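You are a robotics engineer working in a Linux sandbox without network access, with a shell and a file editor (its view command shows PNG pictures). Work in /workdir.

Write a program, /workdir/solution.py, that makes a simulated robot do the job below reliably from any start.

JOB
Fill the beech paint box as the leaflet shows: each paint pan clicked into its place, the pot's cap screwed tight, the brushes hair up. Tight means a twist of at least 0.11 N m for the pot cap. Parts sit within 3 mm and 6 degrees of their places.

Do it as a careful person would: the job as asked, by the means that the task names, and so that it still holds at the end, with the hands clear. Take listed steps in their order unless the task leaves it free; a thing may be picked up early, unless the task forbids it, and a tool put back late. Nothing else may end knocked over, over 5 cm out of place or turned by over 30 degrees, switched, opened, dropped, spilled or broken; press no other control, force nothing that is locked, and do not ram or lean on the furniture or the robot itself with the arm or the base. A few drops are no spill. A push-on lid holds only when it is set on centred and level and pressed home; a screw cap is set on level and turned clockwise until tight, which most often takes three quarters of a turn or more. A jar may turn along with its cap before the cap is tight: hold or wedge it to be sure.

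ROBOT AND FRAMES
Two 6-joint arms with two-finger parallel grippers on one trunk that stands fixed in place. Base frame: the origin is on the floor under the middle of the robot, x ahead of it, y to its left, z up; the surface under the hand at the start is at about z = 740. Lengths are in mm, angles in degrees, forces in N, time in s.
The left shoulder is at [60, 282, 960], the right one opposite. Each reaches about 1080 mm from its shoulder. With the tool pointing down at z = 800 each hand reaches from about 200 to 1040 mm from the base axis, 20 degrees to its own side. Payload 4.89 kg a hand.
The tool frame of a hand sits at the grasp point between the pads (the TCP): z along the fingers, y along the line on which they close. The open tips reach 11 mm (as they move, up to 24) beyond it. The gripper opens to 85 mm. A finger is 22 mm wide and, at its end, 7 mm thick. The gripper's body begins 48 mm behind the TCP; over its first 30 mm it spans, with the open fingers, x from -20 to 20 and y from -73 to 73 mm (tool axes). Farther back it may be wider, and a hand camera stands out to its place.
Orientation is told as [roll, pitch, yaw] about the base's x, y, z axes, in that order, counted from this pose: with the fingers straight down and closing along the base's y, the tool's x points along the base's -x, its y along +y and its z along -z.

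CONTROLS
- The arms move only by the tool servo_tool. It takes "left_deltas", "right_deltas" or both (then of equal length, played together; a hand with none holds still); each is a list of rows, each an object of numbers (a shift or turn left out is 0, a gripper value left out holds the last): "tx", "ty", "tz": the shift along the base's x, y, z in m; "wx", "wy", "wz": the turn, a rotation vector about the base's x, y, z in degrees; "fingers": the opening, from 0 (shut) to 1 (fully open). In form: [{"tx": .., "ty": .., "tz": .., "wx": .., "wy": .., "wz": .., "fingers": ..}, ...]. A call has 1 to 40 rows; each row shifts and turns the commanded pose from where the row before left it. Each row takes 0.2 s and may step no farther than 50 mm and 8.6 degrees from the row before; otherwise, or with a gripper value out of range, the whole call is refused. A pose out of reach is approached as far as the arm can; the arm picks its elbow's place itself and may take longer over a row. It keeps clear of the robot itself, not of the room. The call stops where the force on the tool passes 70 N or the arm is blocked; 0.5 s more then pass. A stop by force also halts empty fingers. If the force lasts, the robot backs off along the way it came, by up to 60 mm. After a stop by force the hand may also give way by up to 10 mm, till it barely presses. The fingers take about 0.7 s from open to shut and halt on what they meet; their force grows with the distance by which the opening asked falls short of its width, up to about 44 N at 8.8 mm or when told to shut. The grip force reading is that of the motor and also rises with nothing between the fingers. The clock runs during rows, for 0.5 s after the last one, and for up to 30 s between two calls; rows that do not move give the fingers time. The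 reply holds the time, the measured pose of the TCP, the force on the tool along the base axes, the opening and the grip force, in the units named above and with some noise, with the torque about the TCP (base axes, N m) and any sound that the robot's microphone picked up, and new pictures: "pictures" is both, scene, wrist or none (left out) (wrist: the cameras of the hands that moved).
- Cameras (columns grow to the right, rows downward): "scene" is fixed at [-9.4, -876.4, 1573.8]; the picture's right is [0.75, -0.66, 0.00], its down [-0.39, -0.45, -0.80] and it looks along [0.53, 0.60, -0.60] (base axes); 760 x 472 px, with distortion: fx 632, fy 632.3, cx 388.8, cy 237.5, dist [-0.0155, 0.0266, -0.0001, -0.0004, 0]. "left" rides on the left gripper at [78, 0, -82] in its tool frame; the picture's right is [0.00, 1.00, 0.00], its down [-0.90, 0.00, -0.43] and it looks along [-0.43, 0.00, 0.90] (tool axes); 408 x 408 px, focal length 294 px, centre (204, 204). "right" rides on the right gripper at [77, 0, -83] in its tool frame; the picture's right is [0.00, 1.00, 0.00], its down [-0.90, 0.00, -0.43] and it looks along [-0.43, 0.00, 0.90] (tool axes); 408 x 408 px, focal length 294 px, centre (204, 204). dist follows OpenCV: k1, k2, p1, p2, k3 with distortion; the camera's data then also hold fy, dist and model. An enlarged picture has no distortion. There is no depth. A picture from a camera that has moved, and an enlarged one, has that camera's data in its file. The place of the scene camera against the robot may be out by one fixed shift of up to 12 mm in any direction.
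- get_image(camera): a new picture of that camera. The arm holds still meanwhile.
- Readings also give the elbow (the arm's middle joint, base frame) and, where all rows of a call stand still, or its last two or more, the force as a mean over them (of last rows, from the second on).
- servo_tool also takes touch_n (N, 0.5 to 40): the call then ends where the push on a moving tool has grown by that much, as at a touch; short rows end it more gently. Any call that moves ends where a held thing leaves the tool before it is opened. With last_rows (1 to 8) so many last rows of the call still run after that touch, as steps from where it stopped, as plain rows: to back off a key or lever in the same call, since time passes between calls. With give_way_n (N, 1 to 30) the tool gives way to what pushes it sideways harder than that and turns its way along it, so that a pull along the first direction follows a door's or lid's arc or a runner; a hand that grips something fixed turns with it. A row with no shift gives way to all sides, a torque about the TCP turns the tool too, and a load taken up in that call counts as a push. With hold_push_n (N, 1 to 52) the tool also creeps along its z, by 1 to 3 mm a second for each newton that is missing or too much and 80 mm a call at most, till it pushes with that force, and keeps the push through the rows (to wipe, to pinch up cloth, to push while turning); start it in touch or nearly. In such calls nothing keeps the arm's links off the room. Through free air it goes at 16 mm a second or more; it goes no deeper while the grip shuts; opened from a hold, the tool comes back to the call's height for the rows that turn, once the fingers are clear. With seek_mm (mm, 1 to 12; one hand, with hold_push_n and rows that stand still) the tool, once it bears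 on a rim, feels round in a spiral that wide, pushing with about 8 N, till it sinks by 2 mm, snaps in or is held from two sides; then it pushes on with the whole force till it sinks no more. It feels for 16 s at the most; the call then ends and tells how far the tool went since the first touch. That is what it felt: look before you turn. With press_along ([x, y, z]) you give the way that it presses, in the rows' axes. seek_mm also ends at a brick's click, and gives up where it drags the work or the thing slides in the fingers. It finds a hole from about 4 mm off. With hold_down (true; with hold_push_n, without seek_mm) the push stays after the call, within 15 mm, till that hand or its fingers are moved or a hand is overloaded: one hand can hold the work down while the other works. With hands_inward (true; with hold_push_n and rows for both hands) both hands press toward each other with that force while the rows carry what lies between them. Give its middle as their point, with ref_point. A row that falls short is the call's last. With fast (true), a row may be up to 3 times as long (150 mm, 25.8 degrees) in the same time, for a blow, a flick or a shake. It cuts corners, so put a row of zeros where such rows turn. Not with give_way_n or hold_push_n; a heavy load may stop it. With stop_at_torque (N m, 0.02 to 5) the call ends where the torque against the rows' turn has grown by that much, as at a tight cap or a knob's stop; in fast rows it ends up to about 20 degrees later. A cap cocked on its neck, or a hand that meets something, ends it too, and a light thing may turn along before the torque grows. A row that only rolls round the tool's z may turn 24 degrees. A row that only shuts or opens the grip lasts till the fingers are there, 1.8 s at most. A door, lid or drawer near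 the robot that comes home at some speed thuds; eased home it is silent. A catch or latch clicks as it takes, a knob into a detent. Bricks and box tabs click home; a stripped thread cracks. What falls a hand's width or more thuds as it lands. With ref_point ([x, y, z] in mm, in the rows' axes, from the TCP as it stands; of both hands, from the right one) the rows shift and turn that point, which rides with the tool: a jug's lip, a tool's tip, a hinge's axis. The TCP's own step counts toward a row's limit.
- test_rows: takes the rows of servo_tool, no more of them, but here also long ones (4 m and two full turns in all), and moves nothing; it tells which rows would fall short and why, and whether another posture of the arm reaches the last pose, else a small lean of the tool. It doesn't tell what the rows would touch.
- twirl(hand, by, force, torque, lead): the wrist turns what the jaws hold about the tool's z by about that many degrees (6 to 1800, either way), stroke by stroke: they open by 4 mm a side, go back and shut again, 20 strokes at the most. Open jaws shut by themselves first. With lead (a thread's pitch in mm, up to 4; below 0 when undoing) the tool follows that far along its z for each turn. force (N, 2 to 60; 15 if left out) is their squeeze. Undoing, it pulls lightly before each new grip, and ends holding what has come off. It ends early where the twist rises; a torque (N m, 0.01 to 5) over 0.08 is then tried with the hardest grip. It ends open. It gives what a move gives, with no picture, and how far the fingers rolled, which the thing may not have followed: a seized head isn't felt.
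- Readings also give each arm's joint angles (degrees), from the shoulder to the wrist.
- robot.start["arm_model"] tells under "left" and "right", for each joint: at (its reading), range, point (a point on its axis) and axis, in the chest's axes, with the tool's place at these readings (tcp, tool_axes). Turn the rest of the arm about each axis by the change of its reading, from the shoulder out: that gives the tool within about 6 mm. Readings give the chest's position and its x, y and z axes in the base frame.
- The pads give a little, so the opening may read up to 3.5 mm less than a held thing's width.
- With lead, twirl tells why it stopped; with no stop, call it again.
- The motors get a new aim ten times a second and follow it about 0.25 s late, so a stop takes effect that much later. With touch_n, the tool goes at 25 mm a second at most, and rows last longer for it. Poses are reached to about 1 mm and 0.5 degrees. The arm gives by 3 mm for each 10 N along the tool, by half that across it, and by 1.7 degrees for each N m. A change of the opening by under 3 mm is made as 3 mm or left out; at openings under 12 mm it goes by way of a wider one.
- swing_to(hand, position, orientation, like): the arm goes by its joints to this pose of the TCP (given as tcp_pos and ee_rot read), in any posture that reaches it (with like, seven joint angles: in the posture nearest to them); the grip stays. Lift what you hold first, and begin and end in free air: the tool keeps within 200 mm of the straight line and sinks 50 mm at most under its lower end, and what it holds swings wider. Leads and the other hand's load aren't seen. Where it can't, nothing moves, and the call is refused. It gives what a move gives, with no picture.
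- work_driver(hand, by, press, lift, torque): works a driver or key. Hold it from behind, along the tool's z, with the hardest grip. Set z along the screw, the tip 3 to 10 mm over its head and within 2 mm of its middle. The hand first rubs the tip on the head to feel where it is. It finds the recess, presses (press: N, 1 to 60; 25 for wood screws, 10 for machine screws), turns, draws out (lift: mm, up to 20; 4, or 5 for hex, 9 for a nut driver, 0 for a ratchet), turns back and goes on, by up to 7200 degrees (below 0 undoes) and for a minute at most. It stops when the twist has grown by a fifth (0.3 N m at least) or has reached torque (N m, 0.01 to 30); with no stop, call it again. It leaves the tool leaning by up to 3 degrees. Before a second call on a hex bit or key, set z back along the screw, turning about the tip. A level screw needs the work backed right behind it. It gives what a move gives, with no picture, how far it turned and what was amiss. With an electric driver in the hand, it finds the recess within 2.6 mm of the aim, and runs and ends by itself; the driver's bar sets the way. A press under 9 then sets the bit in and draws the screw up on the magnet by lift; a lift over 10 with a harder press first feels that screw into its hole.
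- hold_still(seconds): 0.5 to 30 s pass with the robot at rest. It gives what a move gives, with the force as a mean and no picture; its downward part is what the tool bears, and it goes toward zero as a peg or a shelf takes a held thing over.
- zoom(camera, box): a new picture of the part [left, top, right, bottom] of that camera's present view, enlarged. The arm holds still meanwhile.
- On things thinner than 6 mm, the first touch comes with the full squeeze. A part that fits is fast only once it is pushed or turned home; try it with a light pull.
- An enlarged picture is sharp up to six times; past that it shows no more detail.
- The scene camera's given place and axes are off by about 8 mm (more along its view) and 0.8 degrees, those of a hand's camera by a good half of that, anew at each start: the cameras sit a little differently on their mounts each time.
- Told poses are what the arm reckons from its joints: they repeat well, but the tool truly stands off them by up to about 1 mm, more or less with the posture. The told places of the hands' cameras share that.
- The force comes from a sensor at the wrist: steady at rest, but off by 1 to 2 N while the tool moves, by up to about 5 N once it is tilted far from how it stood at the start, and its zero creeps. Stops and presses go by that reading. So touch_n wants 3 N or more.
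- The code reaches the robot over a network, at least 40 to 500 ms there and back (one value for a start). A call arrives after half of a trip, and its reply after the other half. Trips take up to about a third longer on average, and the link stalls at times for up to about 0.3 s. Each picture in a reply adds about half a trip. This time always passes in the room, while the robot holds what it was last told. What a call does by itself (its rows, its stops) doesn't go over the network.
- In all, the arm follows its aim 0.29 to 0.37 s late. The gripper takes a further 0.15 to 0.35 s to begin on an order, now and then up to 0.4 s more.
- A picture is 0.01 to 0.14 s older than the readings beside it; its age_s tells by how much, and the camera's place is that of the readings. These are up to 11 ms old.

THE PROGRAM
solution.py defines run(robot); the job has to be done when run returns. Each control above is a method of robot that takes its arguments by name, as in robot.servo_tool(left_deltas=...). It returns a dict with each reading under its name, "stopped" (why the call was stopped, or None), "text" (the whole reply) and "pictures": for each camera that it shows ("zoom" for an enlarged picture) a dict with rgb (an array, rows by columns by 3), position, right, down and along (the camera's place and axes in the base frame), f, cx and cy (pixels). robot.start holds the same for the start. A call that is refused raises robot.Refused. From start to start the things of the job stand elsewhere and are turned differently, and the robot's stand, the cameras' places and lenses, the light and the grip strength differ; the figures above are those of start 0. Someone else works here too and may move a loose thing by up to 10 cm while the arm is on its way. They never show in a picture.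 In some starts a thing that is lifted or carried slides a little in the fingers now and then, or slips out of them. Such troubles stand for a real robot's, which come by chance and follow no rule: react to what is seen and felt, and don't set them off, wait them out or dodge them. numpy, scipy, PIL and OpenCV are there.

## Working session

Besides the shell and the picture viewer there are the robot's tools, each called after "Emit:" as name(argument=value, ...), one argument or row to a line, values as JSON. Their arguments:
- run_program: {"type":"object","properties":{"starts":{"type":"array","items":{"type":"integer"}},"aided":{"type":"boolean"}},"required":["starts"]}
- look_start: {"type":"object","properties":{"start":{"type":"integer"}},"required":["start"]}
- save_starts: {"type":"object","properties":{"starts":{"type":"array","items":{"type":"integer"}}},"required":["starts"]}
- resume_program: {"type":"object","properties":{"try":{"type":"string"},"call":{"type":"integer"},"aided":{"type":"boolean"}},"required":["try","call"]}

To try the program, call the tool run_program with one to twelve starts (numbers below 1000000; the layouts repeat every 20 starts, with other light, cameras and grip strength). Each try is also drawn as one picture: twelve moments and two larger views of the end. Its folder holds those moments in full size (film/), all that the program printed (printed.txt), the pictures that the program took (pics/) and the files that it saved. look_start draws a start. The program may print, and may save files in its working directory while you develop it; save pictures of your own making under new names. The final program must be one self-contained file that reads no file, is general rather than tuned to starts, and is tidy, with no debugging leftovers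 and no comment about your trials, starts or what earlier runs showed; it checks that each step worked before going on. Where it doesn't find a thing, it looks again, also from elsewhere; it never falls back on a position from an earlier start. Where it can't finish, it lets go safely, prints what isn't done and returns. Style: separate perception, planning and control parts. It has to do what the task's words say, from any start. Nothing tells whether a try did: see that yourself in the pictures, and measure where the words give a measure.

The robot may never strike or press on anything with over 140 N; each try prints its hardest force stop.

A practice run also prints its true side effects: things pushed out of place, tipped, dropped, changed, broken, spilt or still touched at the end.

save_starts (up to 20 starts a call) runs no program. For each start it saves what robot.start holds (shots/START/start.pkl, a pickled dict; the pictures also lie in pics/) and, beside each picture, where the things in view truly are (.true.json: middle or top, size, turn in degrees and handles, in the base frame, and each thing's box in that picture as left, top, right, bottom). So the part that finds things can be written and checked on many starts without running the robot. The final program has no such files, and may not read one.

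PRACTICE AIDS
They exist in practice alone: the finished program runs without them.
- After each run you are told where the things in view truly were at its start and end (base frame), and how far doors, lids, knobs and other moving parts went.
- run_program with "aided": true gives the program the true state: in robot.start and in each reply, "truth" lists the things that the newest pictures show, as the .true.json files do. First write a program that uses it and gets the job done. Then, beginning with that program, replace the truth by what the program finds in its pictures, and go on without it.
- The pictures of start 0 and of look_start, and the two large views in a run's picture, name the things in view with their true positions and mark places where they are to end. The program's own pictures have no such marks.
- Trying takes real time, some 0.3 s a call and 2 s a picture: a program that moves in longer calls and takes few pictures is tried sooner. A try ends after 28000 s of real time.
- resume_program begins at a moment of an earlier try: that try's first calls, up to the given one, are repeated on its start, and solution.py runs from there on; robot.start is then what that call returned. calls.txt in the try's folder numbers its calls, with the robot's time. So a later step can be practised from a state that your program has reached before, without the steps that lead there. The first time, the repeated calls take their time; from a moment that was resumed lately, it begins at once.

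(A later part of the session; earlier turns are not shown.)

```bash
cd /workdir && cat dev/p0_geometry.py dev/p1_shapes.py
```

```text
"""Fill the beech paint box as its leaflet shows.

The file has four parts: geometry (frames, solids, the known shapes of the things),
perception (pictures to poses), planning (poses to safe arm motions) and control
(the robot calls, and the job itself).  Lengths are in mm and angles in degrees.
"""
from dataclasses import dataclass, field, replace
from functools import cached_property, lru_cache
from itertools import chain, combinations, product
from operator import itemgetter

import cv2
import numpy as np
from numpy.lib.stride_tricks import sliding_window_view
from scipy.optimize import least_squares, linear_sum_assignment
from scipy.spatial import ConvexHull
from scipy.spatial.transform import Rotation, Slerp

# ======================================================================================
# Geometry
# ======================================================================================

X, Y, Z = np.eye(3)
FINGERS_DOWN = np.diag([-1.0, 1.0, -1.0])
first = itemgetter(0)


def rot(vector):
    """The rotation matrix of a rotation vector in degrees."""
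    return cv2.Rodrigues(np.radians(np.asarray(vector, float)))[0]


def rotvec(matrix):
    """The rotation vector, in degrees, of a rotation matrix or a pose."""
    return Rotation.from_matrix(matrix[:3, :3]).as_rotvec(degrees=True)


def frame(position=(0, 0, 0), rotation=np.eye(3)):
    pose = np.eye(4)
    pose[:3, :3], pose[:3, 3] = rotation, position
    return pose


def level(position, yaw=0.0):
    return frame(position, rot(Z * yaw))


def turned(vector):
    return frame(rotation=rot(vector))


def shifted(pose, by):
    """The pose moved along the base's axes."""
    return frame(by) @ pose


def swivelled(pose, pivot, turn):
    """The pose turned about a point, by a rotation vector along the base's axes."""
    return frame(pivot, rot(turn)) @ shifted(pose, -pivot)


def inverse(pose):
    return frame(-pose[:3, :3].T @ pose[:3, 3], pose[:3, :3].T)


def apply(pose, points):
    return np.asarray(points, float) @ pose[:3, :3].T + pose[:3, 3]


def norm(vectors):
    return np.linalg.norm(vectors, axis=-1)


def unit(vectors):
    return vectors / (norm(vectors)[..., None] + 1e-12)


def yaw_of(pose):
    return np.degrees(np.arctan2(pose[1, 0], pose[0, 0]))


def angle_between(a, b):
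    return np.degrees(np.arccos(np.clip(unit(a) @ unit(b), -1, 1)))


def apart(a, b):
    """The level distance between two poses."""
    return norm(a[:2, 3] - b[:2, 3])


def tilt_of(pose):
    return angle_between(pose[:3, 2], Z)


def upward(pose):
    """The axis of a pose's own frame that points up most."""
    axis = np.argmax(abs(pose[2, :3]))
    return np.eye(3)[axis] * np.sign(pose[2, axis])


def block(x, y, z):
    """The corners of a block with these spans."""
    return np.array(list(product(x, y, z)), float)


def rectangle(x, y, z):
    return block(x, y, [z])[[0, 2, 3, 1]]


def circle(radius, z, centre=(0, 0), count=40):
    angles = np.linspace(0, 2 * np.pi, count, endpoint=False)
    return np.c_[radius * np.cos(angles), radius * np.sin(angles), 0 * angles] + [*centre, z]


def lathe(*profile, count=40):
    """The corners of a round solid, from (radius, z) pairs."""
    return np.vstack([circle(radius, z, count=count) for radius, z in profile])


class Solid:
    """A convex solid, with the edges that a camera can see on it.

    Its outline always counts as an edge; its sharp edges count if it has creases.
    Marks are closed lines on its top or bottom, like the rim of a pocket.
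    """

    def __init__(self, corners, marks=(), creases=False, rounding=0.0, step=2.0):
        self.corners = np.asarray(corners, float)
        self.marks, self.creases, self.rounding, self.step = marks, creases, rounding, step
        self.planes = np.unique(ConvexHull(self.corners).equations.round(4), axis=0)
        self.centre = (self.corners.min(0) + self.corners.max(0)) / 2
        self.radius = norm(self.corners - self.centre).max()

    def distance(self, points):
        """How far the points lie outside at least; below zero they are inside."""
        return (points @ self.planes[:, :3].T + self.planes[:, 3]).max(-1)

    def hides(self, eye, points, margin):
        """Which points the solid, grown by the margin, hides from the eye."""
        hidden = np.zeros(len(points), bool)
        rays = points - eye
        near = norm(np.cross(unit(rays), self.centre - eye)) < self.radius + 2 * abs(margin)
        rate = rays[near] @ self.planes[:, :3].T + 1e-9
        reach = (margin - self.planes[:, :3] @ eye - self.planes[:, 3]) / rate
        enters = np.where(rate < 0, reach, 0).max(1)
        leaves = np.where(rate > 0, reach, 1).min(1)
        hidden[near] = enters < np.minimum(leaves, 1)
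        return hidden

    @cached_property
    def edges(self):
        """Rows of point, direction, the two faces' normals, length and whether it is sharp."""
        corners = self.corners
        if self.rounding:
            ball = unit(block(*[range(-2, 3)] * 3))
            inner = corners - self.rounding * np.sign(corners - self.centre)
            corners = (inner[:, None] + self.rounding * ball).reshape(-1, 3)
        hull, lines = ConvexHull(corners), []
        normals = hull.equations[:, :3]
        for face, neighbours in enumerate(hull.neighbors):
            for opposite, other in enumerate(neighbours):
                cosine = normals[face] @ normals[other]
                if other > face and cosine < 0.9999:
                    a, b = corners[np.delete(hull.simplices[face], opposite)]
                    lines.append((a, b, normals[face], normals[other],
                                  self.creases and cosine < 0.5))
        for mark in self.marks:
            normal = Z * np.sign(mark[0, 2] - self.centre[2])
            lines += [(a, b, normal, normal, True) for a, b in zip(mark, np.roll(mark, 1, 0))]
        rows = []
        for a, b, face, other, sharp in lines:
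            count = int(np.ceil(norm(b - a) / self.step))
            rows += [[*(a + (b - a) * (i + 0.5) / count), *unit(b - a), *face, *other,
                      norm(b - a) / count, sharp] for i in range(count)]
        return np.array(rows)


@dataclass(eq=False)
class Shape:
    """Solids in a frame whose origin lies under the middle of the upright thing."""
    kind: str
    solids: list
    period: float = 360     # it looks the same when turned by this about its z; 0 if round
    face: np.ndarray = None  # points that show its colour
    grasp: np.ndarray = None  # where it is taken, if not by its middle

    @cached_property
    def corners(self):
        return np.vstack([solid.corners for solid in self.solids])

    @cached_property
    def centre(self):
        return (self.corners.min(0) + self.corners.max(0)) / 2

    @cached_property
    def size(self):
        return np.ptp(self.corners, axis=0)

    @cached_property
    def radius(self):
        return norm(self.corners - self.centre).max()

    @property
    def slender(self):
        return bool(self.size[2] > 5 * self.size[0])

    def middle(self, pose):
        return apply(pose, self.centre)

    def lowest(self, pose):
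        return apply(pose, self.corners)[:, 2].min()

    def bottom(self, up):
        """How far its lowest point lies along this direction of its own frame."""
        return (self.corners @ up).min()

    def resting(self, up, position, yaw):
        """Its pose on a level surface, with this direction of its own frame up."""
        tip_over = np.cross(up, Z) if abs(up[2]) < 0.5 else X
        pose = level(position, yaw) @ turned(tip_over * angle_between(up, Z))
        return pose @ frame(-self.centre + up * (self.centre @ up - self.bottom(up)))

    def settled(self, pose):
        """The pose with a round thing's x turned up, and made level if it nearly is."""
        if not self.period:
            pose = pose @ turned(Z * np.degrees(np.arctan2(pose[2, 1], pose[2, 0])))
        up = pose[:3, :3] @ upward(pose)
        lean = angle_between(up, Z)
        if np.radians(lean) * self.radius < 1.2:
            pose = swivelled(pose, self.middle(pose), unit(np.cross(up, Z)) * lean)
        return pose


def both(half):
    return -half, half


def patch(x, y, z):
    return block(np.linspace(*x, 7), np.linspace(*y, 7), [z])


def brush_shape(kind, tip):
    handle = Solid(lathe((2.8, 0), (4.35, 3), (4.5, 55), (4.0, 88.5), count=24))
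    ferrule = Solid(lathe((3.8, 88.5), (3.4, 111), count=16))
    hair = Solid(lathe((3.4, 111), (4.2, 116), *tip, count=12))
    face = lathe(*[(1.0, z) for z in range(10, 85, 4)], count=3)
    return Shape(kind, [handle, ferrule, hair], 0, face, Z * 52)


def easel(front, half_width):
    foot = block((front, 520), both(half_width), [0])
    return Solid(np.vstack([foot, block((front + 135, 520), both(half_width), [265])]), step=20)


BOARD_TOP = 20.0
BOX = Shape("paint box", [
    Solid(block(both(125), both(76.5), (0, BOARD_TOP)), creases=True, step=3, marks=[
        rectangle((-25.94, 17.74), (48.75, 68.32), BOARD_TOP),
        rectangle((64.23, 101.76), (15.81, 53.24), BOARD_TOP),
        circle(24.88, BOARD_TOP, (83.02, -35.57))]),
    Solid(block((-114.0, 25.25), (-7.83, 28.89), (BOARD_TOP, 24))),
    Solid(block((-114.0, 25.25), (-62.87, -26.23), (BOARD_TOP, 24))),
    Solid(block((-120.93, -42.32), (46.71, 72.34), (BOARD_TOP, 46)), creases=True, marks=[
        circle(5.24, 46, (x, 59.64), 24) for x in (-103.16, -60.16)])])
PAN = Shape("pan", [Solid(block(both(9.4), both(14.95), (0.1, 9.9)), creases=True, step=1.2, marks=[
    rectangle(both(7.95), both(13.5), 10)])], 180, patch(both(5), both(10), 10))
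ERASER = Shape("eraser", [Solid(block(both(21), both(9), (0, 16)), rounding=2)],
               180, patch(both(17), both(6), 16))
DISH = Shape("dish", [Solid(lathe((24, 0), (24, 17), count=60), creases=True, marks=[
    circle(21, 17, count=60)])], 0, circle(22.5, 17))
POT = Shape("pot", [Solid(block(both(18), both(18), (0, 35)), rounding=2),
                    Solid(lathe((13.5, 35), (13.5, 44)), creases=True, marks=[circle(10.4, 44)])],
            90, circle(12, 44), Z * 22)
CAP = Shape("cap", [Solid(lathe((17.1, 0), (17.1, 12.8), (16.1, 14)), creases=True, marks=[
    circle(16.7, 13.5), circle(14.6, 0)])], 0, patch(both(9), both(9), 14))
RED_BRUSH = brush_shape("red brush", [(2.7, 125), (0.4, 131)])
GREEN_BRUSH = brush_shape("green brush", [(3.9, 128.3)])
LEAFLET = Shape("leaflet", [easel(0, 212), easel(225, 330)])
BRUSH_REST = Shape("brush rest", [Solid(block((x - 5.5, x + 5.5), both(22), (0, 20)))
                                  for x in (25, 80)])
BRUSH_HEIGHT = 16.0
RESTING_UPS = {PAN: (Z, -Z, X, Y), ERASER: (Z, Y, X), DISH: (Z, -Z, X), POT: (Z, -Z, X),
               CAP: (Z, -Z, X), RED_BRUSH: (X,), GREEN_BRUSH: (X,)}
TRUNK = Shape("trunk", [Solid(lathe((130, 0), (130, 1500), count=12))])
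OPEN = 85.0


def tip_reach(gap):
    """How far the finger tips reach beyond the TCP."""
    return np.interp(gap, [0, 8, 17, 30, 38.4, 47.2, 59.2, OPEN],
                     [23.9, 24.2, 24.1, 23.6, 22.6, 21.5, 19.2, 10.8])


@lru_cache(None)
def hand_shape(gap):
    """What a hand's camera sees of it, in the tool frame; the finger tips come first."""
    inner, tip = gap / 2, tip_reach(gap)
    finger = [(11, (inner, inner + 7.5), (tip - 37.5, tip)),
              (7, (inner, inner + 13.5), (tip - 40, tip - 6.5)),
              (14, (inner, inner + 32), (tip - 58, tip - 40)),
              (18, (min(inner, 10), max(inner + 33, 65)), (-92, tip - 50))]
    blocks = [block(both(x), side * np.array(y), z) for x, y, z in finger for side in (1, -1)]
    palm = block(both(20), both(42), (-95, -47))
    return Shape("hand", [Solid(corners) for corners in blocks + [palm]])


WRIST = [block((-54, -30), both(16), (-123, -79)), block((45, 101), both(16), (-123, -79))]


PAN_SHELL = (-0.05, 0.0, 0.1)


@dataclass(eq=False)
class Thing:
    name: str
    shape: Shape
    tint: tuple             # greenness, warmth and brightness against the table
    home: np.ndarray        # its pose in the frame of the box, or of its base
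    depth: float            # how far above its home it meets the rim of its seat
    proud: float = 0.0      # how far above its home it stands until it is clicked or screwed in
    base: "Thing" = None    # the thing that it goes on
    pose: np.ndarray = None
    fast: bool = False      # clicked in or screwed tight
    done: bool = False

    @property
    def entered(self):
        """Under this height above its home it is inside its seat."""
        return (self.proud + self.depth) / 2 + 1


def things_in_order():
    """The leaflet's parts in the order of its steps."""
    paints = {"yellow": (0.47, 1.42, -0.22), "orange": (-0.04, 1.34, -0.38),
              "red": (-0.64, 1.09, -0.62), "pink": (-0.52, 0.33, -0.02),
              "purple": (-0.60, -0.32, -0.47), "blue": (-0.31, -0.99, -0.55),
              "teal": (0.35, -0.97, -0.38), "green": (0.53, 0.0, -0.64),
              "beige": (0.05, 0.63, -0.07), "brown": (-0.16, 0.61, -0.71),
              "grey": (-0.07, -0.11, -0.20), "black": (-0.07, -0.03, -0.95)}
    slots = [(-44.38 + 22.8 * (k - 2.5), y, 21) for y in (10.53, -44.55) for k in range(6)]
    pans = [Thing(name + " pan", PAN, tint, frame(slot), 3, 1.7)
            for (name, tint), slot in zip(paints.items(), slots)]
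    pot = Thing("pot", POT, (-0.04, -0.11, 0.24), frame((83.0, 34.52, 8)), 12)
    return pans + [
        Thing("eraser", ERASER, (-0.29, 0.38, -0.03), frame((-4.1, 58.53, 15)), 5),
        Thing("dish", DISH, (-0.05, 0.01, 0.21), frame((83.02, -35.57, 15)), 5),
        pot,
        Thing("cap", CAP, (-0.04, -0.68, -0.21), frame(35 * Z), 8, 5, pot),
        Thing("red brush", RED_BRUSH, (-0.55, 0.9, -0.65), frame((-103.16, 59.64, 20)), 26),
        Thing("green brush", GREEN_BRUSH, (0.35, -0.35, -0.7), frame((-60.16, 59.64, 20)), 26)]


@dataclass
class World:
    """What is known to stand on the table."""
    things: list
    table: float = 740.0
    box: np.ndarray = None
    leaflet: np.ndarray = None
    brush_rests: dict = field(default_factory=dict)

    def move_box(self, pose):
        for thing in self.things:
            if thing.done:
                thing.pose = pose @ inverse(self.box) @ thing.pose
        self.box = pose

    def home(self, thing, like=None):
        """The thing's place, turned about its z as like the given pose as may be."""
        home = (thing.base.pose if thing.base else self.box) @ thing.home
        if like is None:
            return home
        yaw, period = yaw_of(inverse(home) @ like), thing.shape.period
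        return home @ turned(Z * (period * round(yaw / period) if period else yaw))

    def off_home(self, thing, pose):
        """How far aside from its place this pose is, how far above it, and how far turned."""
        miss = inverse(self.home(thing, pose)) @ pose
        return norm(miss[:2, 3]), miss[2, 3], norm(rotvec(miss))

    def on_seat(self, thing, pose):
        """Whether this pose is the thing's place, but for the last press or turn."""
        aside, above, turn = self.off_home(thing, pose)
        return aside < 2.5 and turn < 6 and above < (thing.entered if thing.proud else 2.5)

    def parts(self, *without):
        return [(thing.shape, thing.pose, 1.0) for thing in self.things
                if thing.pose is not None and thing not in without]

    def fixtures(self):
        bodies = [(BOX, self.box, 0.0), (LEAFLET, self.leaflet, 8.0)]
        bodies += [(BRUSH_REST, pose, 0.5) for pose in self.brush_rests.values()]
        return [body for body in bodies if body[1] is not None]

    def obstacles(self, *without):
        return self.parts(*without) + self.fixtures() + [(TRUNK, frame(), 0.0)]

    def screens(self, thing):
        """What may hide the thing from a camera."""
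        return self.parts(thing) + [(BOX, self.box, -0.5)]

    def distances(self, points, bodies, limit=30.0):
        """How far each point lies from the table and the bodies, up to the limit."""
        least = np.minimum(points[:, 2] - self.table, limit)
        for shape, pose, margin in bodies:
            near = norm(points - shape.middle(pose)) < shape.radius + margin + least
            if near.any():
                local = apply(inverse(pose), points[near])
                for solid in shape.solids:
                    least[near] = np.minimum(least[near], solid.distance(local) - margin)
        return least

    def room(self, points, margins, bodies):
        """By how much, up to 30, the points keep more than their margins from everything."""
        return (self.distances(points, bodies, margins + 30) - margins).min()
```

```bash
cd /workdir && cat dev/p2_perception.py
```

```text
# ======================================================================================
# Perception
# ======================================================================================

def camera_pose(data):
    axes = np.array([data["right"], data["down"], data["along"]]).T
    return frame(data["position"], Rotation.from_matrix(axes).as_matrix())


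@dataclass
class Eye:
    """A hand camera: its told place on the tool, and how it truly differs from that."""
    mount: np.ndarray
    error: np.ndarray = field(default_factory=frame)
    scale: float = 1.0
    doubt: float = 8.0      # how far off the hand may seem in its pictures
    table_tint: tuple = (0.07, 0.0, 4.9)


class Picture:
    def __init__(self, data, eye, gap):
        self.rgb = np.asarray(data["rgb"], np.float32)
        self.eye, self.gap, self.told = eye, gap, camera_pose(data)
        self.told_focus, self.centre = data["f"], np.array([data["cx"], data["cy"]]) - 0.5
        self.tool = self.told @ inverse(eye.mount)
        self.size = np.array(self.rgb.shape[1::-1])
        self.blurs = {}

    @property
    def pose(self):
        return self.told @ self.eye.error

    @property
    def focus(self):
        return self.told_focus * self.eye.scale

    @property
    def hand(self):
        """The hand in view; what lies between its fingers is left free."""
        return hand_shape(round(self.gap + 4.5)), self.tool, self.eye.doubt

    def project(self, points):
        local = apply(inverse(self.pose), points)
        return local[..., :2] / np.maximum(local[..., 2:], 1) * self.focus + self.centre

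    def rays(self, pixels):
        across = (np.asarray(pixels, float) - self.centre) / self.focus
        return np.concatenate([across, np.ones_like(across[..., :1])], -1) @ self.pose[:3, :3].T

    def ground(self, pixels, height):
        """The points at this height that the pixels show."""
        rays, eye = self.rays(pixels), self.pose[:3, 3]
        return eye + rays * (height - eye[2]) / np.minimum(rays[..., 2:], -1e-3)

    def density(self, point):
        """Pixels for each mm at this point."""
        return self.focus / apply(inverse(self.pose), point)[..., 2]

    def contains(self, pixels, border=0):
        return ((pixels >= border) & (pixels <= self.size - 1 - border)).all(-1)

    def blurred(self, sigma):
        octave = round(2 * np.log2(max(sigma, 0.7)))
        if octave not in self.blurs:
            self.blurs[octave] = cv2.GaussianBlur(self.rgb, (0, 0), 2 ** (octave / 2))
        return self.blurs[octave]

    def covered(self, bodies):
        """The mask of the pixels that these (shape, pose, margin) may cover."""
        mask = np.zeros(self.rgb.shape[:2], np.uint8)
        for shape, pose, margin in bodies:
            for solid in shape.solids:
                grown = solid.corners + margin * np.sign(solid.corners - solid.centre)
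                points = apply(pose, grown)
                if apply(inverse(self.pose), points)[:, 2].max() > 40:
                    outline = cv2.convexHull(self.project(points).round().astype(np.int32))
                    cv2.fillConvexPoly(mask, outline, 1)
        return mask > 0


def sample(image, pixels):
    pixels = np.asarray(pixels, np.float32)
    return cv2.remap(image, pixels[..., 0], pixels[..., 1], cv2.INTER_LINEAR,
                     borderMode=cv2.BORDER_REPLICATE)


# ---- Fitting a known shape to the edges in pictures ------------------------------------

def hidden(camera, points, bodies):
    """Which points the bodies, each (shape, pose, margin), hide from a camera at that place."""
    result = np.zeros(len(points), bool)
    for shape, pose, margin in bodies:
        back = inverse(pose)
        eye, local = apply(back, camera), apply(back, points)
        if norm(np.cross(unit(local - eye), shape.centre - eye)).min(initial=1e9) \
                < shape.radius + 2 * margin:
            for solid in shape.solids:
                result |= solid.hides(eye, local, margin)
    return result


def visible_edges(picture, shape, pose, bodies=()):
    """The shape's edge points in view: in its own frame, with their pixels, normals, lengths."""
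    eye, parts = apply(inverse(pose), picture.pose[:3, 3]), []
    for solid in shape.solids:
        edges = solid.edges
        rays = eye - edges[:, :3]
        facing = [(rays * edges[:, k:k + 3]).sum(1) > 0 for k in (6, 9)]
        edges = edges[(facing[0] != facing[1]) | (facing[0] & (edges[:, 13] > 0))]
        for other in shape.solids:
            if other is not solid:
                edges = edges[~other.hides(eye, edges[:, :3], -0.1)]
        parts.append(edges)
    edges = np.vstack(parts)
    edges = edges[picture.contains(picture.project(apply(pose, edges[:, :3])), 4)]
    edges = edges[~hidden(picture.pose[:3, 3], apply(pose, edges[:, :3]), bodies)]
    points = apply(pose, edges[:, :3])
    pixels = picture.project(points)
    along = picture.project(points + 0.1 * edges[:, 3:6] @ pose[:3, :3].T) - pixels
    lengths = edges[:, 12] * norm(along) / (0.1 * picture.density(points))
    return edges[:, :3], pixels, unit(along)[:, ::-1] * [1, -1], lengths


@dataclass
class Matches:
    """Edge points of a shape, and the lines in a picture on which they were found."""
    picture: Picture
    points: np.ndarray
    pixels: np.ndarray
    normals: np.ndarray
    weights: np.ndarray
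    length: float

    def misses(self, pose):
        """How far, in mm, the points lie from their lines."""
        points = apply(pose, self.points)
        offsets = ((self.picture.project(points) - self.pixels) * self.normals).sum(1)
        return offsets / self.picture.density(points)

    def slopes(self, pose, pivot):
        """How the misses change with a shift and with a turn about the pivot."""
        camera, points = self.picture.pose, apply(pose, self.points)
        local = apply(inverse(camera), points)
        depth = -(local[:, :2] * self.normals).sum(1) / local[:, 2]
        shift = np.c_[self.normals, depth] @ camera[:3, :3].T
        return np.c_[shift, np.radians(np.cross(points - pivot, shift))]


def match_edges(picture, shape, pose, radius, bodies):
    """Looks across each edge, up to the radius, for the clearest step in colour."""
    points, pixels, normals, lengths = visible_edges(picture, shape, pose, bodies)
    if len(points) == 0:
        return Matches(picture, points, pixels, normals, lengths, 0.0)
    reach = max(2.5, radius * np.median(picture.density(apply(pose, points))))
    count = int(np.clip(reach / 0.6, 5, 12))
    spacing = reach / count
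    offsets = np.arange(-count - 1, count + 2) * spacing
    line = pixels[:, None] + normals[:, None] * offsets[:, None]
    beside = (normals[:, ::-1] * [1, -1])[:, None] * max(1.2, spacing)
    image = picture.blurred(0.8 * spacing)
    profile = sum(sample(image, line + k * beside) for k in (-1, 0, 1)) / 3
    steps = norm(profile[:, 2:] - profile[:, :-2])
    peaks = (steps[:, 1:-1] >= steps[:, :-2]) & (steps[:, 1:-1] > steps[:, 2:])
    nearness = np.exp(-(offsets[2:-2] / reach) ** 2)
    best = (np.sqrt(steps[:, 1:-1]) * peaks * nearness).argmax(1)
    rows = np.arange(len(points))
    before, peak, after = (steps[rows, best + k] for k in range(3))
    found = offsets[best + 2] + spacing * np.clip(
        0.5 * (after - before) / np.maximum(2 * peak - before - after, 1e-6), -1, 1)
    contrast = peak / (profile[rows, best + 2].mean(1) + 25)
    weights = lengths * peaks[rows, best] * np.clip((contrast - 0.02) / 0.05, 0, 1)
    return Matches(picture, points, pixels + normals * found[:, None], normals, weights,
                   lengths.sum())


@dataclass
class Fit:
    pose: np.ndarray
    support: float      # the share of the edges in view that the pictures bear out
    length: float       # of the edges in view
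    matches: list


def fit(pictures, shape, pose, radii, spread, bodies=(), prior=None, axes=np.eye(3)):
    """Fits a pose to the pictures' edges.

    The spread tells how far it may lie from the prior: three shifts and three turns,
    along the given axes.
    """
    prior = pose if prior is None else prior
    stiffness = np.kron(np.eye(2), axes.T) / np.array(spread)[:, None]
    matches = []
    for radius in radii:
        matches = [match_edges(picture, shape, pose, radius, [picture.hand, *bodies])
                   for picture in pictures]
        weights = np.concatenate([each.weights for each in matches])
        for tolerance in (0.6 * radius, 0.3 * radius, 0.2 * radius):
            pivot = shape.middle(pose)
            misses = np.concatenate([each.misses(pose) for each in matches])
            slopes = np.vstack([each.slopes(pose, pivot) for each in matches])
            trust = weights / (1 + (misses / tolerance) ** 2) ** 2 / (0.7 * radius) ** 2
            drift = np.r_[pivot - shape.middle(prior), rotvec(pose @ inverse(prior))]
            step = -np.linalg.solve(
                slopes.T @ (slopes * trust[:, None]) + stiffness.T @ stiffness,
                slopes.T @ (misses * trust) + stiffness.T @ stiffness @ drift)
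            pose = shifted(swivelled(pose, pivot, step[3:]), step[:3])
    length = sum(each.length for each in matches)
    close = [each.weights @ (abs(each.misses(pose)) < 0.6 * radii[-1]) for each in matches]
    return Fit(pose, sum(close) / (length + 10), length, matches)


class Clues:
    """Maps of a picture over which a shape can be slid by up to the reach.

    The first twelve show edges, by their direction; the given layers follow them.
    """

    def __init__(self, picture, point, cell, reach, layers=()):
        self.picture = picture
        self.scale = min(1.0, 1 / (cell * picture.density(point)))
        self.span = int(np.ceil(reach * picture.density(point) * self.scale))
        image = np.log(self.shrunk(picture.blurred(0.6 / self.scale)) + 20)
        dx, dy = (cv2.Sobel(image, cv2.CV_32F, k, 1 - k, scale=0.25) for k in (1, 0))
        across = np.array([norm(dx * np.cos(angle) + dy * np.sin(angle))
                           for angle in np.arange(12) * np.pi / 12])
        edges = np.maximum(across - 1.5 * np.roll(across, 6, 0), 0)
        maps = np.float32([*(edges / (edges + 0.12)), *map(self.shrunk, layers)])
        maps = np.pad(maps, [(0, 0)] + [(self.span + 1, self.span + 1)] * 2)
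        self.windows = sliding_window_view(maps, (2 * self.span + 1,) * 2, (1, 2))

    def shrunk(self, image):
        return cv2.resize(image, None, fx=self.scale, fy=self.scale)

    def sums(self, layers, pixels, weights):
        """For each shift, the weighted sum of what the layers show at the shifted pixels."""
        columns, rows = ((pixels + 0.5) * self.scale + 0.5).round().astype(int).T
        return np.tensordot(np.float32(weights), self.windows[layers, rows, columns], 1)

    def edge_scores(self, shape, pose, bodies=()):
        _, pixels, normals, lengths = visible_edges(self.picture, shape, pose, bodies)
        bins = np.round(np.arctan2(normals[:, 1], normals[:, 0]) * 12 / np.pi).astype(int) % 12
        return self.sums(bins, pixels, lengths / (lengths.sum() + 10))

    def layer_scores(self, layer, points):
        pixels = self.picture.project(points)
        pixels = pixels[self.picture.contains(pixels, 4)]
        return self.sums(12 + layer, pixels, np.full(len(pixels), 1 / len(points)))

    def shifts(self, point, places):
        """The rows and columns of the scores that take the point to these places."""
        moves = (self.picture.project(places) - self.picture.project(point)) * self.scale
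        return tuple(np.clip(moves.round().astype(int) + self.span, 0, 2 * self.span).T[::-1])


def search(picture, shape, poses, reach, cell, bodies=()):
    """The score and the pose whose edges fit best when shifted across the view."""
    clues = Clues(picture, shape.middle(poses[0]), cell, reach)
    scores, pose = max(((clues.edge_scores(shape, pose, [picture.hand, *bodies]), pose)
                        for pose in poses), key=lambda option: option[0].max())
    shift = np.array(np.unravel_index(scores.argmax(), scores.shape))[::-1] - clues.span
    shift = shift / clues.scale / picture.density(shape.middle(pose))
    return scores.max(), shifted(pose, picture.pose[:3, :2] @ shift)


def agreed_matches(result):
    """The fit's matches, without those that it doesn't bear out."""
    return [replace(each, weights=each.weights * (abs(each.misses(result.pose)) < 0.3))
            for each in result.matches]


def calibrate(eye, views, box, height_doubt):
    """Finds the camera's true mounting and focus from views of the box, each a list of matches.

    The arm stands a little off its told pose in each view.  Returns the box's pose, and by
    how many times the usual amount the views disagree.
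    """
    spread = np.r_[5, 5, 5, 1, 1, 1, 0.7, 30, 30, height_doubt, 0.15, 0.15, 10,
                   np.tile([0.5, 0.5, 0.5, 0.1, 0.1, 0.1], len(views))]

    def misses(values):
        eye.error, eye.scale = frame(values[:3], rot(values[3:6])), 1 + values[6] / 100
        result = [values / spread]
        for view, slack in zip(views, values[13:].reshape(-1, 6)):
            tool = view[0].picture.tool
            pose = (tool @ frame(slack[:3], rot(slack[3:])) @ inverse(tool)
                    @ box @ frame(values[7:10], rot(values[10:13])))
            result += [each.misses(pose) * np.sqrt(each.weights) / 1.5 for each in view]
        return np.concatenate(result)

    values = least_squares(misses, np.zeros(len(spread))).x
    disagreement = abs(misses(values)[13:len(spread)]).max()
    eye.doubt = 1.5
    return box @ frame(values[7:10], rot(values[10:13])), disagreement
```

```bash
cd /workdir && cat dev/p3_scene.py
```

```text
# ---- Colours -----------------------------------------------------------------------------

def tints(picture):
    """Greenness, warmth and brightness; shadows change only the last."""
    red, green, blue = np.moveaxis(np.log(picture.blurred(1.2) + 6), -1, 0)
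    return np.stack([green - (red + blue) / 2, red - blue, (red + green + blue) / 3], -1)


def table_tint(picture):
    """The tint of the pale green table; where little of it shows, the one learnt before."""
    tint, table = tints(picture), np.array(picture.eye.table_tint)
    for greenness, warmth in ((0.04, 0.35), (0.025, 0.2)):
        alike = (abs(tint[..., :2] - table[:2]) < [greenness, warmth]).all(-1)
        alike &= tint[..., 2] > np.log(55)
        if alike.mean() > 0.08:
            table = np.median(tint[alike], axis=0)
    return table


@lru_cache(16)
def against_table(picture):
    return np.float32(tints(picture) - table_tint(picture))


def bare_table(tint):
    return (abs(tint[..., 0]) < 0.03) & (abs(tint[..., 1]) < 0.2) & (tint[..., 2] > -1.2)


def bare_wood(tint):
    return (abs(tint[..., 0]) < 0.07) & (tint[..., 1] > 0.38) & (tint[..., 1] < 1.3)


def has_hue(seen, tint):
    seen, tint = seen[..., :2], np.array(tint[:2])
    return (unit(seen) @ unit(tint) > 0.94) & (norm(seen) > 0.45 * norm(tint))


def tints_at(picture, points):
    return sample(against_table(picture), picture.project(points)[None])[0]


def colour_of(picture, shape, pose):
    """The tint of the shape's face, against the table right around it."""
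    around = np.vstack([circle(shape.radius + extra, 0) for extra in (8, 14)])
    ring = tints_at(picture, around + shape.middle(pose))
    ring = ring[bare_table(ring)]
    table = np.median(ring, axis=0) if len(ring) > 8 else np.zeros(3)
    return np.median(tints_at(picture, apply(pose, shape.face)), axis=0) - table


def colour_gap(seen, tint, shading=0.22):
    """How unlike two tints are; strong colours vary more from camera to camera."""
    strength = norm(tint[:2])
    return norm((seen - np.array(tint)) / [0.04 + 0.09 * strength, 0.09 + 0.1 * strength, shading])


def likeness(seen, tint):
    """From 0 to 1, how well what is seen could be this tint, in light or shade."""
    return np.float32(1 / (1 + (colour_gap(seen, tint, 0.35) / 3) ** 4))


def coloured_points(picture, shape, pose):
    """Points that show the thing's colour, and whether that is the white of a pan's shell."""
    shell = shape is PAN and angle_between(pose[:3, 2], picture.pose[:3, 3] - pose[:3, 3]) > 70
    return apply(pose, shape.face - 5 * Z * shell), shell


def looks_like(picture, thing, pose):
    points, shell = coloured_points(picture, thing.shape, pose)
    return likeness(tints_at(picture, points), PAN_SHELL if shell else thing.tint).mean()


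# ---- Finding the things as they were laid out --------------------------------------------

def match_from_above(pictures, probes, yaws, table, cell=4.0):
    """The score and the level pose at which most probes hit.

    A probe is a test on a picture's tints, points of one height that should pass it,
    and its weight.
    """
    xs, ys = np.arange(200, 1150, cell), np.arange(-750, 750, cell)
    views = [(picture, against_table(picture), ~picture.covered([picture.hand]))
             for picture in pictures]
    maps, pad = [], int(300 / cell)
    for test, points, _ in probes:
        grid = np.stack(np.broadcast_arrays(xs[:, None], ys, table + points[0, 2]), -1)
        votes, seen = 0, 1e-3
        for picture, tint, clear in views:
            pixels = picture.project(grid)
            valid = picture.contains(pixels) * sample(np.float32(clear), pixels)
            votes = votes + valid * (2 * sample(np.float32(test(tint)), pixels) - 1)
            seen = seen + valid
        maps.append(np.pad(np.float32(votes / seen), pad))
    best = (-np.inf, None)
    for yaw in yaws:
        score = np.zeros((len(xs), len(ys)), np.float32)
        for votes, (_, points, weight) in zip(maps, probes):
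            offsets = (points @ rot(Z * yaw).T / cell).round().astype(int) + pad
            score += sum(votes[i:i + len(xs), j:j + len(ys)] for i, j, _ in offsets) \
                * np.float32(weight / len(points))
        score = cv2.GaussianBlur(score, (0, 0), 1)
        if score.max() > best[0]:
            i, j = np.unravel_index(score.argmax(), score.shape)
            best = score.max(), level([xs[i], ys[j], table], yaw)
    return best


def find_box(pictures, table):
    along, across = np.linspace(-120, 120, 13), np.linspace(-71, 71, 7)
    rim = np.vstack([block(along, both(71), [BOARD_TOP]), block(both(120), across, [BOARD_TOP]),
                     block((45, 115), across, [BOARD_TOP])])
    around = np.vstack([block(along, both(90), [10]), block(both(138), across, [10])])
    trays = block(np.linspace(-108, 19, 7), (-57, -32, -2, 23), [24])
    probes = [(bare_wood, rim, 0.5), (bare_table, around, 0.25),
              (lambda tint: ~bare_wood(tint) & ~bare_table(tint), trays, 0.25)]
    score, pose = match_from_above(pictures, probes, np.arange(0, 360, 5), table)
    log('find_box', round(score, 2), P6(pose))
    return pose if score > 0.45 else None


def find_leaflet(pictures, table):
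    width = np.linspace(-195, 195, 14)
    probes = [(bare_table, block((-6, -14), width, [0]), 0.25),
              (bare_table, block([4], width, [6]), -0.25)]
    for rise in (20, 60, 100):
        probes.append((bare_table, block([rise * 0.51], (-204, -190, 190, 204), [rise]), -0.08))
        probes.append((bare_table, block([rise * 0.51], (-230, -216, 216, 230), [rise]), 0.08))
    score, pose = match_from_above(pictures, probes, np.arange(-40, 41, 1.5), table)
    log('find_leaflet', round(score, 2), P6(pose))
    return pose if score > 0.5 else None


def strange_spots(picture, table, bodies):
    """The middles and sizes of the patches on the table that the bodies don't explain."""
    plain = bare_table(against_table(picture))
    known = picture.covered(bodies)
    hand = picture.covered([picture.hand])
    strange = np.uint8(~plain & ~known & ~hand)
    strange = cv2.morphologyEx(strange, cv2.MORPH_OPEN, np.ones((3, 3)))
    strange = cv2.morphologyEx(strange, cv2.MORPH_CLOSE, np.ones((3, 3)))
    cut_off = cv2.dilate(np.uint8(hand), np.ones((5, 5)), borderValue=1) > 0
    count, labels = cv2.connectedComponents(strange)
    for label in range(1, count):
        spot = labels == label
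        points = picture.ground(np.argwhere(spot)[:, ::-1], table + 10)
        middle, radius = cv2.minEnclosingCircle(np.float32(points[:, :2]))
        if 9 < radius < 100 and not (spot & cut_off).any():
            yield np.array([*middle, table + 10]), 2 * radius


@dataclass
class Sighting:
    shape: Shape
    pose: np.ndarray
    quality: float
    tint: np.ndarray


def sighting(picture, shape, poses, reach, spread, bodies=(), cell=0.7):
    """Looks for the shape at the height of these poses, give or take the reach."""
    score, pose = search(picture, shape, poses, reach, cell, bodies)
    middle, height = shape.middle(pose), shape.middle(poses[0])[2]
    pose = shifted(pose, picture.ground(picture.project(middle), height) - middle)
    result = fit([picture], shape, pose, cell * np.array([2, 1.4, 1]), spread, bodies)
    return Sighting(shape, result.pose, (score + result.support) / 2,
                    colour_of(picture, shape, result.pose))


def recognise(picture, spot, shapes, table):
    """What may stand upright at the spot; the shape that fits best comes first."""
    found = []
    for shape in shapes:
        place = picture.ground(picture.project(spot), table + shape.centre[2])
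        poses = [level((*place[:2], table), yaw) for yaw in range(0, shape.period or 1, 6)]
        found.append(sighting(picture, shape, poses, 13, (8, 8, 1, 0.3, 0.3, 8)))
    return sorted(found, key=lambda each: -each.quality)


def long_patches(picture, tint, height, bodies):
    """The middles and yaws of the patches of this tint that are shaped like a brush's handle."""
    alike = has_hue(against_table(picture), tint) & ~picture.covered([picture.hand, *bodies])
    count, labels = cv2.connectedComponents(
        cv2.morphologyEx(np.uint8(alike), cv2.MORPH_CLOSE, np.ones((3, 3))))
    for label in range(1, count):
        points = picture.ground(np.argwhere(labels == label)[:, ::-1], height)
        if len(points) > 40:
            _, spread, axes = np.linalg.svd(points - points.mean(0), full_matrices=False)
            if 55 < np.ptp(points @ axes[0]) < 125 and spread[0] > 4 * spread[1]:
                yield points.mean(0), np.degrees(np.arctan2(axes[0, 1], axes[0, 0]))


def recognise_brush(picture, brush, middle, yaw):
    """The brush along this line; its coloured handle tells which way it points."""
    found = []
    for way in (0, 180):
        poses = [level(middle, yaw + way + turn) @ turned(Y * 90) @ frame(-44 * Z)
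                 for turn in range(-8, 9, 2)]
        seen = sighting(picture, brush.shape, poses, 16, (8, 8, 1, 1, 1, 5))
        along = np.arange(2, 126, 2)
        painted = has_hue(tints_at(picture, apply(seen.pose, np.outer(along, Z))), brush.tint)
        found.append((seen.quality + (painted == (along < 88)).mean(), seen))
    return max(found, key=lambda each: each[0])[1]


def assign(sightings, things):
    """Pairs things with the sightings that have their shape and colour."""
    costs = np.full((len(things), len(sightings)), 4.0)
    for (i, thing), (j, seen) in product(enumerate(things), enumerate(sightings)):
        if seen.shape is thing.shape:
            costs[i, j] = min(colour_gap(seen.tint, thing.tint), 4)
    return [(things[i], sightings[j])
            for i, j in zip(*linear_sum_assignment(costs)) if costs[i, j] < 4]


# ---- Finding a thing that may lie anyhow, in pictures from several sides -----------------

def judge(pictures, world, thing, pose, radii):
    """Fits the pose freely, and weighs the edges that speak for it against those that don't.

    In the weighing each picture may stand a little off, as the arm does.
    """
    shape, screens = thing.shape, world.screens(thing)
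    pose = fit(pictures, shape, pose, radii, (4, 4, 4, 8, 8, 8), screens).pose
    views = [fit([picture], shape, pose, radii[-2:], (0.3, 0.3, 0.3, 0.1, 0.1, 0.1), screens)
             for picture in pictures]
    colour = np.median([looks_like(picture, thing, pose) for picture in pictures])
    log('  judge', thing.name, 'support', np.array([v.support for v in views]), 'length', round(sum(v.length for v in views)), 'colour', round(colour, 2), thing.shape.middle(pose), 'up', pose[2, :3])
    return sum(view.length * (view.support - 0.5) for view in views) * (colour > 0.4), pose


class Locator:
    """Tries a thing in all the poses in which it may have come to rest."""

    def __init__(self, pictures, world, thing, middle, cell):
        self.pictures, self.world, self.thing, self.cell = pictures, world, thing, cell
        self.clues = [Clues(picture, middle, cell, 48, [
            likeness(against_table(picture), tint) for tint in (thing.tint, PAN_SHELL)])
            for picture in pictures]

    def placer(self, middle, reach, rise):
        """A function that gives the score and the pose of a rotation's best place near the middle."""
        world, shape = self.world, self.thing.shape
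        across = np.arange(-reach, reach, self.cell)
        places = middle + np.stack(np.meshgrid(
            across, across, np.arange(-rise, rise, 1.5 * self.cell)), -1).reshape(-1, 3)
        clear = world.distances(places, world.parts(self.thing))
        clear = np.where(clear < 2, -9, np.minimum(clear, world.distances(places, world.fixtures())))
        places, clear = places[clear > -1], clear[clear > -1]
        shifts = [clues.shifts(middle, places) for clues in self.clues]

        def place(rotation):
            pose = frame(middle, rotation) @ frame(-shape.centre)
            under = middle[2] - shape.lowest(pose)
            scores = np.zeros(len(places), np.float32)
            for clues, shift in zip(self.clues, shifts):
                points, shell = coloured_points(clues.picture, shape, pose)
                scores += (clues.edge_scores(shape, pose)
                           + 0.4 * clues.layer_scores(int(shell), points))[shift]
            scores *= (places[:, 2] - under > world.table - 2) & (clear < under + 14)
            if not scores.any():
                return 0.0, pose
            return scores.max(), shifted(pose, places[scores.argmax()] - middle)

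        return place

    def guesses(self, middle, reach):
        """The likeliest level poses within the reach."""
        shape, found = self.thing.shape, []
        step = min(8.0, np.degrees(4 / shape.radius))
        offsets = np.arange(-(reach // 50), reach // 50 + 1) * 50
        for tile in block(offsets, offsets, [0]):
            if norm(tile) <= reach + 10:
                place = self.placer(np.array([*(middle + tile)[:2], self.world.table + 28]), 25, 26)
                for up in RESTING_UPS[shape]:
                    yaws = np.arange(0, (shape.period or 1) if up[2] else 360, step)
                    found.append(max((place(shape.resting(up, (0, 0, 0), yaw)[:3, :3])
                                      for yaw in yaws), key=first))
        return [pose for _, pose in sorted(found, key=first)[-8:]]

    def tilted(self, pose):
        """The best pose near this one, however it may be propped up."""
        place = self.placer(self.thing.shape.middle(pose), 9, 12)
        for turns in (block(range(-36, 37, 12), range(-36, 37, 12), [0]),
                      block(*[(-6, 0, 6)] * 3), block(*[(-3, 0, 3)] * 3)):
            _, pose = max((place(rot(turn) @ pose[:3, :3]) for turn in turns), key=first)
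        return pose


def locate(pictures, world, thing, middle, reach):
    """The thing's pose, if the pictures show it within the reach of the point; else None."""
    cell = max(0.7, 1.8 / pictures[0].density(middle))
    locator = Locator(pictures, world, thing, middle, cell)
    poses = locator.guesses(middle, reach)
    poses += [locator.tilted(pose) for pose in poses] + [world.home(thing)]
    evidence, pose = max((judge(pictures, world, thing, pose, cell * np.array([2.5, 1.7, 1.2, 0.8]))
                          for pose in poses), key=first)
    log('locate', thing.name, 'evidence', round(evidence), thing.shape.middle(pose), 'up', pose[2, :3])
    return thing.shape.settled(pose) if evidence > 10 else None


def at_home(pictures, world, thing):
    """Whether the pictures show the thing in its place, and all the way down."""
    home = world.home(thing, thing.pose)
    pictures = [picture for picture in pictures
                if picture.contains(picture.project(thing.shape.middle(home)), 15)]
    radii = (4, 2.5, 1.5, 0.8) if thing.shape.slender else (1.5, 1, 0.7)
    evidence, pose = judge(pictures, world, thing, home, radii)
    aside, above, turn = world.off_home(thing, pose)
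    log('at_home', thing.name, round(evidence), np.array([aside, above, turn]))
    return evidence > 0 and aside < 3 and above < 2 and turn < 6
```

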